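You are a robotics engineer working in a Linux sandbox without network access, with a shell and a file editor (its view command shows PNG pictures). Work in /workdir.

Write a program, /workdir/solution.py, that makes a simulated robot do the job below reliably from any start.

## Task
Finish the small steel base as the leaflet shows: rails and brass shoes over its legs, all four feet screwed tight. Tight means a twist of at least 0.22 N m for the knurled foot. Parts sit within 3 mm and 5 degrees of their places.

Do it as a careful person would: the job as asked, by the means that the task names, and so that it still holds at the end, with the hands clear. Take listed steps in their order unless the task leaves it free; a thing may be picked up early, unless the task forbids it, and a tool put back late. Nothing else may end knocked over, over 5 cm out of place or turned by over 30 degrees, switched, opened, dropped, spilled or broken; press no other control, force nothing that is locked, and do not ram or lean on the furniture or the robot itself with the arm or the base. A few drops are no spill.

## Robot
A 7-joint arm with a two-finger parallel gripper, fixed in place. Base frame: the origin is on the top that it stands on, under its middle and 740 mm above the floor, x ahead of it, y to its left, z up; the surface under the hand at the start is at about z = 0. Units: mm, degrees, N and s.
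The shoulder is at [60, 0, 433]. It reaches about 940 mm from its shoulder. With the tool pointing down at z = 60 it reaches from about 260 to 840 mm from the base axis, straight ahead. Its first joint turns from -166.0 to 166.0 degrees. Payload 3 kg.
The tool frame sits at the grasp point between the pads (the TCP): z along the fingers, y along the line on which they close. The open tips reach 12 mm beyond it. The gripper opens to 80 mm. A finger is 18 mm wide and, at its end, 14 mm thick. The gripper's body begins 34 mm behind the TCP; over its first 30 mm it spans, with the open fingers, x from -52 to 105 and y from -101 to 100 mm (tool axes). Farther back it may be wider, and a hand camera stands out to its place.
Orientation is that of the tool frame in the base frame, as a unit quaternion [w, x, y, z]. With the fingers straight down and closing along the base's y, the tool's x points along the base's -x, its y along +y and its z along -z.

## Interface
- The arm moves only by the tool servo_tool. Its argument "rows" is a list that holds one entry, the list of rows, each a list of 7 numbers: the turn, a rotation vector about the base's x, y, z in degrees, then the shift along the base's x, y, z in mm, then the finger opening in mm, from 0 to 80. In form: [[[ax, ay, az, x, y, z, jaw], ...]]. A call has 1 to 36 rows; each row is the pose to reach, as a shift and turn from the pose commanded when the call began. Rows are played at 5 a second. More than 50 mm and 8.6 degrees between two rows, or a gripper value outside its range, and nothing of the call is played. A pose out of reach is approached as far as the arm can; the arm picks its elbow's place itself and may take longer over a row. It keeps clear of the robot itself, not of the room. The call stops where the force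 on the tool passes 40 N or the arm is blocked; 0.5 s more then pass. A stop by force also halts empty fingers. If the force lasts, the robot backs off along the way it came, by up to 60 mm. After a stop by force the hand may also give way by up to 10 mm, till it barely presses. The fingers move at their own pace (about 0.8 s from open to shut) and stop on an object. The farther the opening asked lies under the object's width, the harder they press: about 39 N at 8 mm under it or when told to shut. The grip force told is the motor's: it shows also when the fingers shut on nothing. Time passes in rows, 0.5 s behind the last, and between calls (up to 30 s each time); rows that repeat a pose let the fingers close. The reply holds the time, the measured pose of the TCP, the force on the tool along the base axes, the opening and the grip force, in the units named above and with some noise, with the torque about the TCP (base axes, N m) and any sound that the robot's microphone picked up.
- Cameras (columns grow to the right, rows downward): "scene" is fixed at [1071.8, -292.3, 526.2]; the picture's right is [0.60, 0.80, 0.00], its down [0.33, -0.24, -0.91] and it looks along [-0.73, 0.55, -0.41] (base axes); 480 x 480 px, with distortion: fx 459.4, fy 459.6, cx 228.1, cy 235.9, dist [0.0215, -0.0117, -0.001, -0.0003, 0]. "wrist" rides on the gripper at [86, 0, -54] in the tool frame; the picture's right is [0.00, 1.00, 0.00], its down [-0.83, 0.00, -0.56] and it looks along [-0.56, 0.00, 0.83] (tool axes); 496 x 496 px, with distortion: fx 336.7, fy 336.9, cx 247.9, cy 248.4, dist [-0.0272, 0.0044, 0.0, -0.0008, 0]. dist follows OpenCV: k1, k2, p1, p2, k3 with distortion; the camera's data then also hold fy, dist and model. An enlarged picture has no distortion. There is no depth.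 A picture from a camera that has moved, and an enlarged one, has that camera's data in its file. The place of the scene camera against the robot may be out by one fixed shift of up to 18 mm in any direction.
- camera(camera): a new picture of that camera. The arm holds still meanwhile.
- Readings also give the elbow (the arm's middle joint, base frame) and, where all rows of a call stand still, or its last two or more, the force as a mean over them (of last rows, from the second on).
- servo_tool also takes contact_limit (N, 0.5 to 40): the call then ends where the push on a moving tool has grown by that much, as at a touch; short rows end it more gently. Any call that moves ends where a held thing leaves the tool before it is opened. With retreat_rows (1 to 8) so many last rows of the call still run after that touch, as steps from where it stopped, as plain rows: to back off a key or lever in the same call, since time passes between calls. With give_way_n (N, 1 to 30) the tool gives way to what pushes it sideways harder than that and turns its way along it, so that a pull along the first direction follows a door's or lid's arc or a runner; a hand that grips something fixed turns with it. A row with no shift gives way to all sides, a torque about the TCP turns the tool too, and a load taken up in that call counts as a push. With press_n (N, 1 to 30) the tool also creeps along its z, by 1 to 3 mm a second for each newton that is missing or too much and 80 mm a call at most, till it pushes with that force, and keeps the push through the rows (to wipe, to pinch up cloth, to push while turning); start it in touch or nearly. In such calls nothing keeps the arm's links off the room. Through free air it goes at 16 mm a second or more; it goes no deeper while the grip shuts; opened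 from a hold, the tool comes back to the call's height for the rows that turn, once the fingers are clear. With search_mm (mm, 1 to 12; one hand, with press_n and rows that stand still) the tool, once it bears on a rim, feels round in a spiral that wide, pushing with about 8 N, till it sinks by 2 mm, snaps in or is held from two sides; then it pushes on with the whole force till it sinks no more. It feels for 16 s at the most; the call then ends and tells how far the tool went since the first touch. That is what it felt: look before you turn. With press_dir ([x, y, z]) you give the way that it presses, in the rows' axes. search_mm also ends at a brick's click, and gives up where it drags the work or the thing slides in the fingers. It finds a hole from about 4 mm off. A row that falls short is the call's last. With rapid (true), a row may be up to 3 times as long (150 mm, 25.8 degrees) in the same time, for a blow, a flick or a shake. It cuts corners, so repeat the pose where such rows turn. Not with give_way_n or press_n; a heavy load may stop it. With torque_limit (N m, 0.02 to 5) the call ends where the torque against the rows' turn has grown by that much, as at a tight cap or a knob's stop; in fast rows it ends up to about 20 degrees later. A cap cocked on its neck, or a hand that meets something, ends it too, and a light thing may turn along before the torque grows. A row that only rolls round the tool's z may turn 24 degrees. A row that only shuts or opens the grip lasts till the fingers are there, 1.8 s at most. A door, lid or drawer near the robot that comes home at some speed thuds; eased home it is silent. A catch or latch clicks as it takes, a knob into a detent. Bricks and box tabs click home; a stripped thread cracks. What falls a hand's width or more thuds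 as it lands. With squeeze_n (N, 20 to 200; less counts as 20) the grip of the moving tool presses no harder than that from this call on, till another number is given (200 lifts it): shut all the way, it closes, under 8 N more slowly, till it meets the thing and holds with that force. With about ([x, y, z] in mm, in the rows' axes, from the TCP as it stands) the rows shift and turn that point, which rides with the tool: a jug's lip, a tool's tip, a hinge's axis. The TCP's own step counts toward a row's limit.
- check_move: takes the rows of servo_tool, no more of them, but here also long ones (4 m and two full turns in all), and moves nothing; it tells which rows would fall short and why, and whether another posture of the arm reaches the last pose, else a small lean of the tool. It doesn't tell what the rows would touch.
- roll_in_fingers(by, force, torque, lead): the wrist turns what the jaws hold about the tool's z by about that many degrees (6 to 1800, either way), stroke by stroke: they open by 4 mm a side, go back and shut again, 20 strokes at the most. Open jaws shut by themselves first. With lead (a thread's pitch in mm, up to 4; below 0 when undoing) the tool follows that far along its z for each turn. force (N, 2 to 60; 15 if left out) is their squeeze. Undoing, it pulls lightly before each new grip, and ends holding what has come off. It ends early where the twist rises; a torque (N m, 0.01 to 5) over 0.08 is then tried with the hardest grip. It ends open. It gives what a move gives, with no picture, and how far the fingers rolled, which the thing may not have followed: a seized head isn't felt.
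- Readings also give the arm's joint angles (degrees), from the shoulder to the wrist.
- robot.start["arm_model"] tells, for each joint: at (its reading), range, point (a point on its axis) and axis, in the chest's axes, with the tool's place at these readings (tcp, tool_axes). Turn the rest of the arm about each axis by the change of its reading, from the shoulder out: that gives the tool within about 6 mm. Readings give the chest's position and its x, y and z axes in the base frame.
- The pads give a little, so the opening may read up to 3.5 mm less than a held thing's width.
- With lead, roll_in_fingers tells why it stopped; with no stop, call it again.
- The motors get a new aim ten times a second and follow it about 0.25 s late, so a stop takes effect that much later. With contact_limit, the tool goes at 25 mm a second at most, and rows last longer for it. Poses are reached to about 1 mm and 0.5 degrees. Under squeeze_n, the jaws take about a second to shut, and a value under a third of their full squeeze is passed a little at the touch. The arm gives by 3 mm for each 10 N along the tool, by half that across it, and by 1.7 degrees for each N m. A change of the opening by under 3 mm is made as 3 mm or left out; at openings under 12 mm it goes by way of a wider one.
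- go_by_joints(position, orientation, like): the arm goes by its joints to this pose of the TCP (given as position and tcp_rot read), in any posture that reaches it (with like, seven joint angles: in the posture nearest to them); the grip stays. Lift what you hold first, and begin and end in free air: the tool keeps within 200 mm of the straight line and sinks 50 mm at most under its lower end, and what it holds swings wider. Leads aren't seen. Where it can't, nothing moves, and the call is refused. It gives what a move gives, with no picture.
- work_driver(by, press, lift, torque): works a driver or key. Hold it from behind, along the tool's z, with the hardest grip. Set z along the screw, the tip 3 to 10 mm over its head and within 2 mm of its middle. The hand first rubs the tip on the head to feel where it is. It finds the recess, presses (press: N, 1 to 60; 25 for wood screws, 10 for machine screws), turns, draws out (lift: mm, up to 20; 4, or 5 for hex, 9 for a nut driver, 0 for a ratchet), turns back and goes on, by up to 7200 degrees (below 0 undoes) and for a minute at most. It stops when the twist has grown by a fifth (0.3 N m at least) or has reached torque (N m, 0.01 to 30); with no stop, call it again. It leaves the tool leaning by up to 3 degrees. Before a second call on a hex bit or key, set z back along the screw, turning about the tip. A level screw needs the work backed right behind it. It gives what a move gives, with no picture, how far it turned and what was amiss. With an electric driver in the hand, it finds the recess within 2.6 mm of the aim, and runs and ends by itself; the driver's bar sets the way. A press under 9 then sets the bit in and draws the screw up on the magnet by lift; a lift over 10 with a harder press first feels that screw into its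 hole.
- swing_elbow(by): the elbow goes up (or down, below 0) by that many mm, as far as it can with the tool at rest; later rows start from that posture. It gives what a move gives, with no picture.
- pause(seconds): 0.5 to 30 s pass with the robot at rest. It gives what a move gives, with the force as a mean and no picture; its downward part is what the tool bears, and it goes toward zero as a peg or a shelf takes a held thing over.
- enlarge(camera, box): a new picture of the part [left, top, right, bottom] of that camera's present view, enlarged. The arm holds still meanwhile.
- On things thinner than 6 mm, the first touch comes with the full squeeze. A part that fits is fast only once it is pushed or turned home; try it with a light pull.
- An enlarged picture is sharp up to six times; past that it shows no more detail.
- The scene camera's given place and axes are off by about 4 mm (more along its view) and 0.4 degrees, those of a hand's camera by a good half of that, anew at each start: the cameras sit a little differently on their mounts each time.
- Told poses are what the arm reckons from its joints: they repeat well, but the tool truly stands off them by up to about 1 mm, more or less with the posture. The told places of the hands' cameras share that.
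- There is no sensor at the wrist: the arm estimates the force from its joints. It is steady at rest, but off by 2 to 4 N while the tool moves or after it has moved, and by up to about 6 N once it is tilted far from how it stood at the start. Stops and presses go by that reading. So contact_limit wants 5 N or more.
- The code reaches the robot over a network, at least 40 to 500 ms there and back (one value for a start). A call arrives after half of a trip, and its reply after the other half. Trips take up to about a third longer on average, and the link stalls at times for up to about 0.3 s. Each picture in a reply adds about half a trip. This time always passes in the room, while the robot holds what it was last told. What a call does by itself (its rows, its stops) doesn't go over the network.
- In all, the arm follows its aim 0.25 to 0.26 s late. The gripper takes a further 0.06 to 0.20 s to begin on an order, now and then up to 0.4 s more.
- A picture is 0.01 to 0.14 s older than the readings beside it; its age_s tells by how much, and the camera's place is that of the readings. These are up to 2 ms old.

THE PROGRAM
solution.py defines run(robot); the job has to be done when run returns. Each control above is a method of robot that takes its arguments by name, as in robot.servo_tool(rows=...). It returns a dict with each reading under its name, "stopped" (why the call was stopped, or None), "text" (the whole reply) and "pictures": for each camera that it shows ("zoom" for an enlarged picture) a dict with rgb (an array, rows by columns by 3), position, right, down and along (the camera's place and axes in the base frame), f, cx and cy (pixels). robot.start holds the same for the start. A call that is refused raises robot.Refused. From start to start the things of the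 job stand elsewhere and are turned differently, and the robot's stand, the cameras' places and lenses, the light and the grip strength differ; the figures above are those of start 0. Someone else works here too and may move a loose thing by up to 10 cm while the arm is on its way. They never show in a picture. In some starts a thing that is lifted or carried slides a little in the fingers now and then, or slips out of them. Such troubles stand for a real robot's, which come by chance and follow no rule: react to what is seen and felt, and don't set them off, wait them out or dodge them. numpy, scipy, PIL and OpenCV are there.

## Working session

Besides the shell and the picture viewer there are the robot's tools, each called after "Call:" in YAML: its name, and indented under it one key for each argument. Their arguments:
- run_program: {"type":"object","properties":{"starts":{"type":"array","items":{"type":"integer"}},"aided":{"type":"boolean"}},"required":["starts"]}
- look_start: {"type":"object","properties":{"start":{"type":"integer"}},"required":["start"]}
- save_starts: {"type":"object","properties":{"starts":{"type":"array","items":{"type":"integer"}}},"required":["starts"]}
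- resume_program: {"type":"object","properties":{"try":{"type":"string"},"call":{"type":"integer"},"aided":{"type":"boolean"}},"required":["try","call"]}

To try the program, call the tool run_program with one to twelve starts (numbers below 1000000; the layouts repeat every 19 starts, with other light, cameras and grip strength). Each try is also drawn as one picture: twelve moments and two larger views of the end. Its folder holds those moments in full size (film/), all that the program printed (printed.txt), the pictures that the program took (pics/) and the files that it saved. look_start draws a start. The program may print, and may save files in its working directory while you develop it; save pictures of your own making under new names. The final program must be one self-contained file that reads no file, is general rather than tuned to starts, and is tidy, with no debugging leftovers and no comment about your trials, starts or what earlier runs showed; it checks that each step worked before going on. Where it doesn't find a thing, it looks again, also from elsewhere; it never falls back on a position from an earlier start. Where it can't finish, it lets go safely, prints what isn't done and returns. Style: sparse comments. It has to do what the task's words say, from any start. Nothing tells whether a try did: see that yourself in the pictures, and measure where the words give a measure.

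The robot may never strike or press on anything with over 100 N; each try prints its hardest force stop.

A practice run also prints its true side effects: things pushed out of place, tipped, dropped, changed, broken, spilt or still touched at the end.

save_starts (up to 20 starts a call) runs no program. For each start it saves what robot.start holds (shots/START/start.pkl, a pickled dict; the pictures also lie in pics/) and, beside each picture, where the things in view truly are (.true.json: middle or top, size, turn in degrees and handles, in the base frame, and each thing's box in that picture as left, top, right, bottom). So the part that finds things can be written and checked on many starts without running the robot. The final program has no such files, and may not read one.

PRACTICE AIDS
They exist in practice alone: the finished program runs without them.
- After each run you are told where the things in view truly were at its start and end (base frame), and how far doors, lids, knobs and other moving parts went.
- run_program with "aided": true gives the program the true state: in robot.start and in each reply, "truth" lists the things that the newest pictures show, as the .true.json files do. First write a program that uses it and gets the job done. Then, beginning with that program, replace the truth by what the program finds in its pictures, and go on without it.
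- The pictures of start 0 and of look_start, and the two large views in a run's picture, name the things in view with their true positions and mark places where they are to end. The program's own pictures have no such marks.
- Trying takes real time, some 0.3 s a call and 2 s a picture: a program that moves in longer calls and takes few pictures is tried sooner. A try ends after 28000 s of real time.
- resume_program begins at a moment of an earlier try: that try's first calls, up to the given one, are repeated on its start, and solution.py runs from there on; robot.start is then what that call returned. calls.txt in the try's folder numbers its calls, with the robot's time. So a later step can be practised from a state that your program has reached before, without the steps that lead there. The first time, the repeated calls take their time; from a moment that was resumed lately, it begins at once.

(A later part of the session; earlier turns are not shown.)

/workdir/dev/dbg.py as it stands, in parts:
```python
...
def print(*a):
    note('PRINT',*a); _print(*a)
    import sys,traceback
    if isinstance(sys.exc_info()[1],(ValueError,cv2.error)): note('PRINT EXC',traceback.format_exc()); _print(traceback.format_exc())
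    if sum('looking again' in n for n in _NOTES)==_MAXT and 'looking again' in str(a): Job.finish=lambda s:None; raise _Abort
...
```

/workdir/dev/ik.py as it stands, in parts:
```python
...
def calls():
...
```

```bash
cd /workdir; cp dev/bak50/solution.py solution.py; cmp solution.py runs/050_start236/solution.py && echo restored
python - <<'EOF'
import itertools
L=[l.split() for l in open('/workdir/runs/050_start236/calls.txt')]
for k,g in itertools.groupby(L,key=lambda l:l[3]):
    g=list(g)
    if len(g)>40: print(k,g[0][:2],g[-1][:2],len(g))
EOF
cat dev/tw.py
```

```text
restored
servo_tool ['369', '753.3'] ['463', '882.4'] 95
servo_tool ['494', '933.2'] ['584', '1058.5'] 91
servo_tool ['618', '1115.8'] ['712', '1245.5'] 95
servo_tool ['748', '1311.7'] ['846', '1445.0'] 99
# true turn of each foot between its drop-in and the end (deg beyond 1440)
import pickle,glob,sys,re,numpy as np
for d in sorted(glob.glob(f'/workdir/runs/{sys.argv[1]}*'),key=lambda d:int(d.split('start')[1])):
    L=pickle.load(open(d+'/log.pkl','rb')); feet=[]; by=0
    for p in L:
        for t in p['truth'] or []:
            if 'base' in t['name']: by=t['yaw']
        for t in p['truth'] or []:
            if 'foot' in t['name'] and 140<t['centre'][2]<154 and t['tilt']<8:
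                f=next((f for f in feet if np.hypot(*(np.array(t['centre'][:2])-f[-1][0]))<45),None)
                if f is None: feet.append(f:=[])
                f.append((np.array(t['centre'][:2]),t['centre'][2],t['yaw']-by,p['n']))
    out=[]
    for f in feet:
        hi=[x for x in f if x[1]>=150]; lo=[x for x in f if x[1]<148]
        if hi and lo: out.append(f"{(hi[-1][2]-lo[-1][2])%360:.0f}(z{hi[-1][1]:.0f})")
    ff=[float(x) for x in re.findall(r'finger_force: ([\d.]+)',open(d+'/spy.txt').read())]
    print(d[-7:],'grip',max(ff),*out)
```

View /workdir/runs/050_start236/film.png

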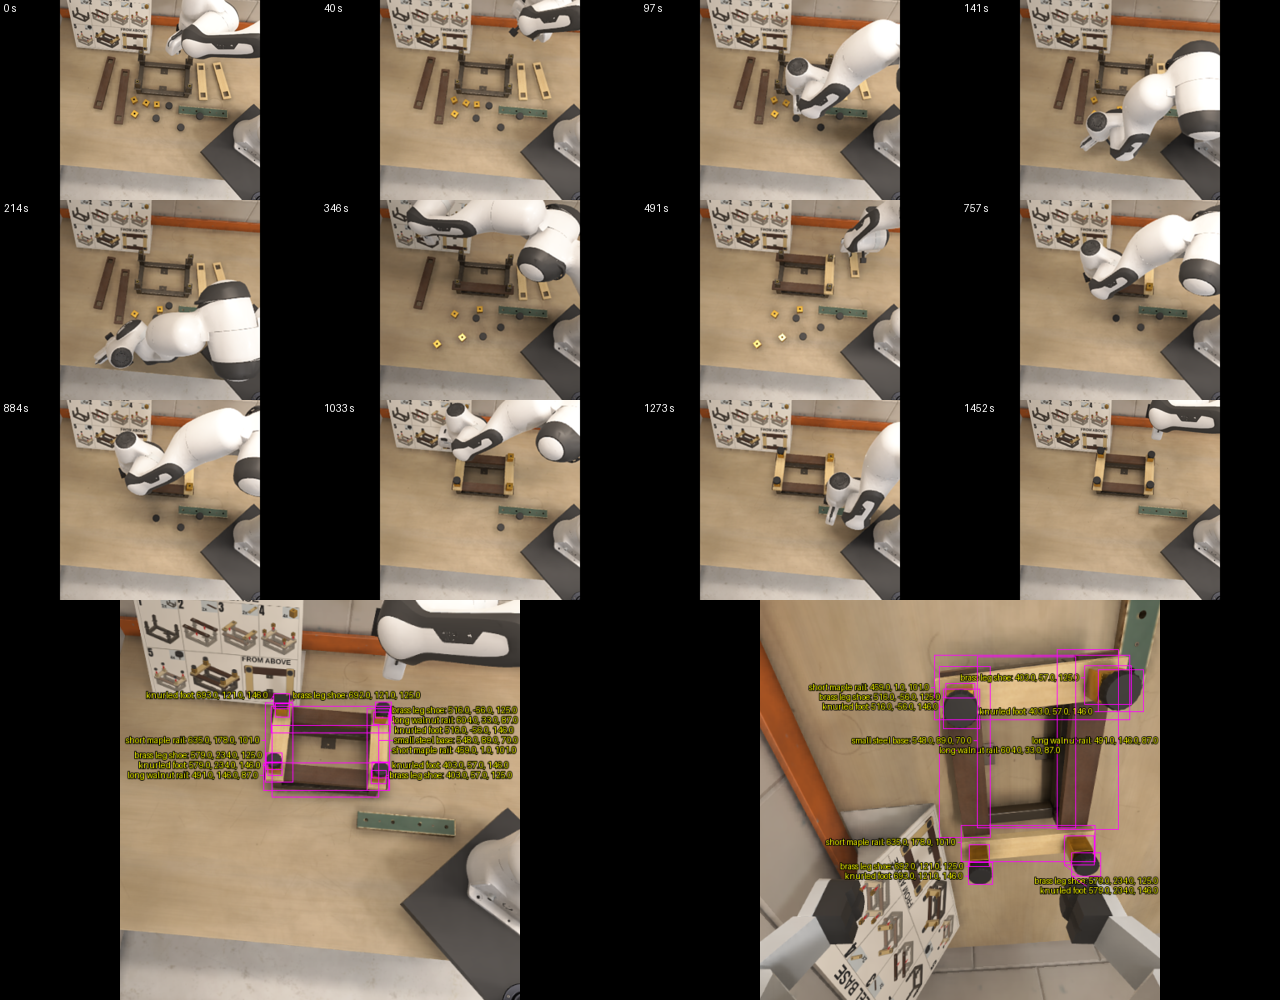

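```bash
cd /workdir; cat > solution.py <<'EOF'
def run(robot):
    for t in robot.camera(camera="wrist")["truth"]:
        if "foot" in t["name"] or "base" in t["name"]:
            print(t["name"], t["centre"], t["yaw"], t["tilt"])
    robot.servo_tool(rows=[[[0, 0, 0, 0, 0, 40, 60]] * 2])
    print("full grip", robot.servo_tool(rows=[[[0, 0, 0, 0, 0, 0, 0]] * 8], squeeze_n=200)["finger_force"])
EOF
```

```text
(no output)
```

Call:
resume_program:
  try: "050_start236"
  call: 747
  aided: true

```text
start 236: the program ran to its end; ended at 1314 s after 3 calls; force stops 0; side effects: none; picture: runs/064_start236/film.png
truly, at the start (base frame, mm): long walnut rail middle [619.0, 317.0, 7.0], turned -45.0 degrees; long walnut rail middle [741.0, 341.0, 7.0], turned -50.0 degrees; short maple rail middle [407.0, -63.0, 7.0], turned -40.0 degrees; short maple rail middle [342.0, -149.0, 7.0], turned -30.0 degrees; brass leg shoe middle [492.0, 330.0, 17.0], turned -74.0 degrees; brass leg shoe middle [500.0, 249.0, 17.0], turned -161.0 degrees; brass leg shoe middle [459.0, 212.0, 17.0], turned -128.0 degrees; brass leg shoe middle [553.0, 286.0, 17.0], turned -12.0 degrees; knurled foot middle [414.0, 168.0, 18.0], turned -116.0 degrees; knurled foot middle [405.0, 261.0, 18.0], turned -179.0 degrees; knurled foot middle [273.0, 86.0, 21.0], turned -68.0 degrees; knurled foot middle [292.0, 197.0, 18.0], turned -59.0 degrees; small steel base middle [548.0, 88.0, 70.0], turned -135.0 degrees
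truly, at the end (base frame, mm): long walnut rail middle [491.0, 146.0, 87.0], turned 45.0 degrees; long walnut rail middle [605.0, 33.0, 87.0], turned 45.0 degrees; short maple rail middle [635.0, 178.0, 101.0], turned -45.0 degrees; short maple rail middle [459.0, 1.0, 101.0], turned -45.0 degrees; brass leg shoe middle [516.0, -56.0, 125.0], turned -135.0 degrees; brass leg shoe middle [692.0, 121.0, 125.0], turned 134.0 degrees; brass leg shoe middle [403.0, 57.0, 125.0], turned -46.0 degrees; brass leg shoe middle [579.0, 234.0, 125.0], turned -46.0 degrees; knurled foot middle [579.0, 234.0, 146.0], turned 129.0 degrees; knurled foot middle [693.0, 121.0, 146.0], turned 54.0 degrees; knurled foot middle [516.0, -56.0, 151.0], turned -54.0 degrees; knurled foot middle [403.0, 57.0, 146.0], turned 172.0 degrees; small steel base middle [548.0, 89.0, 70.0], turned -135.0 degrees
knurled foot [579.0, 234.0, 146.0] 129.0 0
knurled foot [693.0, 121.0, 146.0] 54.0 0
knurled foot [516.0, -56.0, 151.0] -54.0 0
knurled foot [403.0, 57.0, 146.0] 172.0 0
small steel base [548.0, 89.0, 70.0] -135.0 0
full grip 18.1
```

```bash
cd /workdir; cp dev/bak50/solution.py solution.py; cmp solution.py runs/050_start236/solution.py && echo "restored: identical to the file of run 050"; python -m py_compile solution.py; tail -9 solution.py
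```

```text
restored: identical to the file of run 050

def run(robot):
    job = Job(robot)
    try:
        job.work()
    except job.setbacks as trouble:
        print(trouble)
    finally:
        job.finish()
```

```bash
cd /workdir; cat > solution.py <<'EOF'
def run(robot):
    for t in robot.camera(camera="wrist")["truth"]:
        if "foot" in t["name"] or "base" in t["name"]:
            print(t["name"], t["centre"], t["yaw"], t["tilt"])
EOF
```

```text
(no output)
```

Call:
resume_program:
  try: "050_start236"
  call: 617
  aided: true

```text
start 236: the program ran to its end; ended at 1114 s after 1 calls; force stops 0; side effects: none; picture: runs/065_start236/film.png
truly, at the start (base frame, mm): long walnut rail middle [619.0, 317.0, 7.0], turned -45.0 degrees; long walnut rail middle [741.0, 341.0, 7.0], turned -50.0 degrees; short maple rail middle [407.0, -63.0, 7.0], turned -40.0 degrees; short maple rail middle [342.0, -149.0, 7.0], turned -30.0 degrees; brass leg shoe middle [492.0, 330.0, 17.0], turned -74.0 degrees; brass leg shoe middle [500.0, 249.0, 17.0], turned -161.0 degrees; brass leg shoe middle [459.0, 212.0, 17.0], turned -128.0 degrees; brass leg shoe middle [553.0, 286.0, 17.0], turned -12.0 degrees; knurled foot middle [414.0, 168.0, 18.0], turned -116.0 degrees; knurled foot middle [405.0, 261.0, 18.0], turned -179.0 degrees; knurled foot middle [273.0, 86.0, 21.0], turned -68.0 degrees; knurled foot middle [292.0, 197.0, 18.0], turned -59.0 degrees; small steel base middle [548.0, 88.0, 70.0], turned -135.0 degrees
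truly, at the end (base frame, mm): long walnut rail middle [492.0, 146.0, 87.0], turned 45.0 degrees; long walnut rail middle [605.0, 33.0, 87.0], turned 45.0 degrees; short maple rail middle [636.0, 178.0, 101.0], turned -45.0 degrees; short maple rail middle [459.0, 1.0, 101.0], turned -45.0 degrees; brass leg shoe middle [693.0, 121.0, 125.0], turned 134.0 degrees; brass leg shoe middle [403.0, 57.0, 125.0], turned -45.0 degrees; brass leg shoe middle [580.0, 234.0, 125.0], turned -46.0 degrees; knurled foot middle [579.0, 234.0, 146.0], turned 129.0 degrees; knurled foot middle [693.0, 121.0, 146.0], turned 54.0 degrees; knurled foot middle [273.0, 86.0, 21.0], turned -68.0 degrees; knurled foot middle [403.0, 57.0, 151.0], turned -74.0 degrees; small steel base middle [548.0, 89.0, 70.0], turned -135.0 degrees
knurled foot [579.0, 234.0, 146.0] 129.0 0
knurled foot [693.0, 121.0, 146.0] 54.0 0
knurled foot [273.0, 86.0, 21.0] -68.0 6
knurled foot [403.0, 57.0, 151.0] -74.0 0
small steel base [548.0, 89.0, 70.0] -135.0 0
```

```bash
cd /workdir; cp dev/bak50/solution.py solution.py; cmp solution.py runs/050_start236/solution.py && echo "restored: identical to the file of run 050"; python -m py_compile solution.py; wc -l solution.py
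```

```text
restored: identical to the file of run 050
2006 solution.py
```

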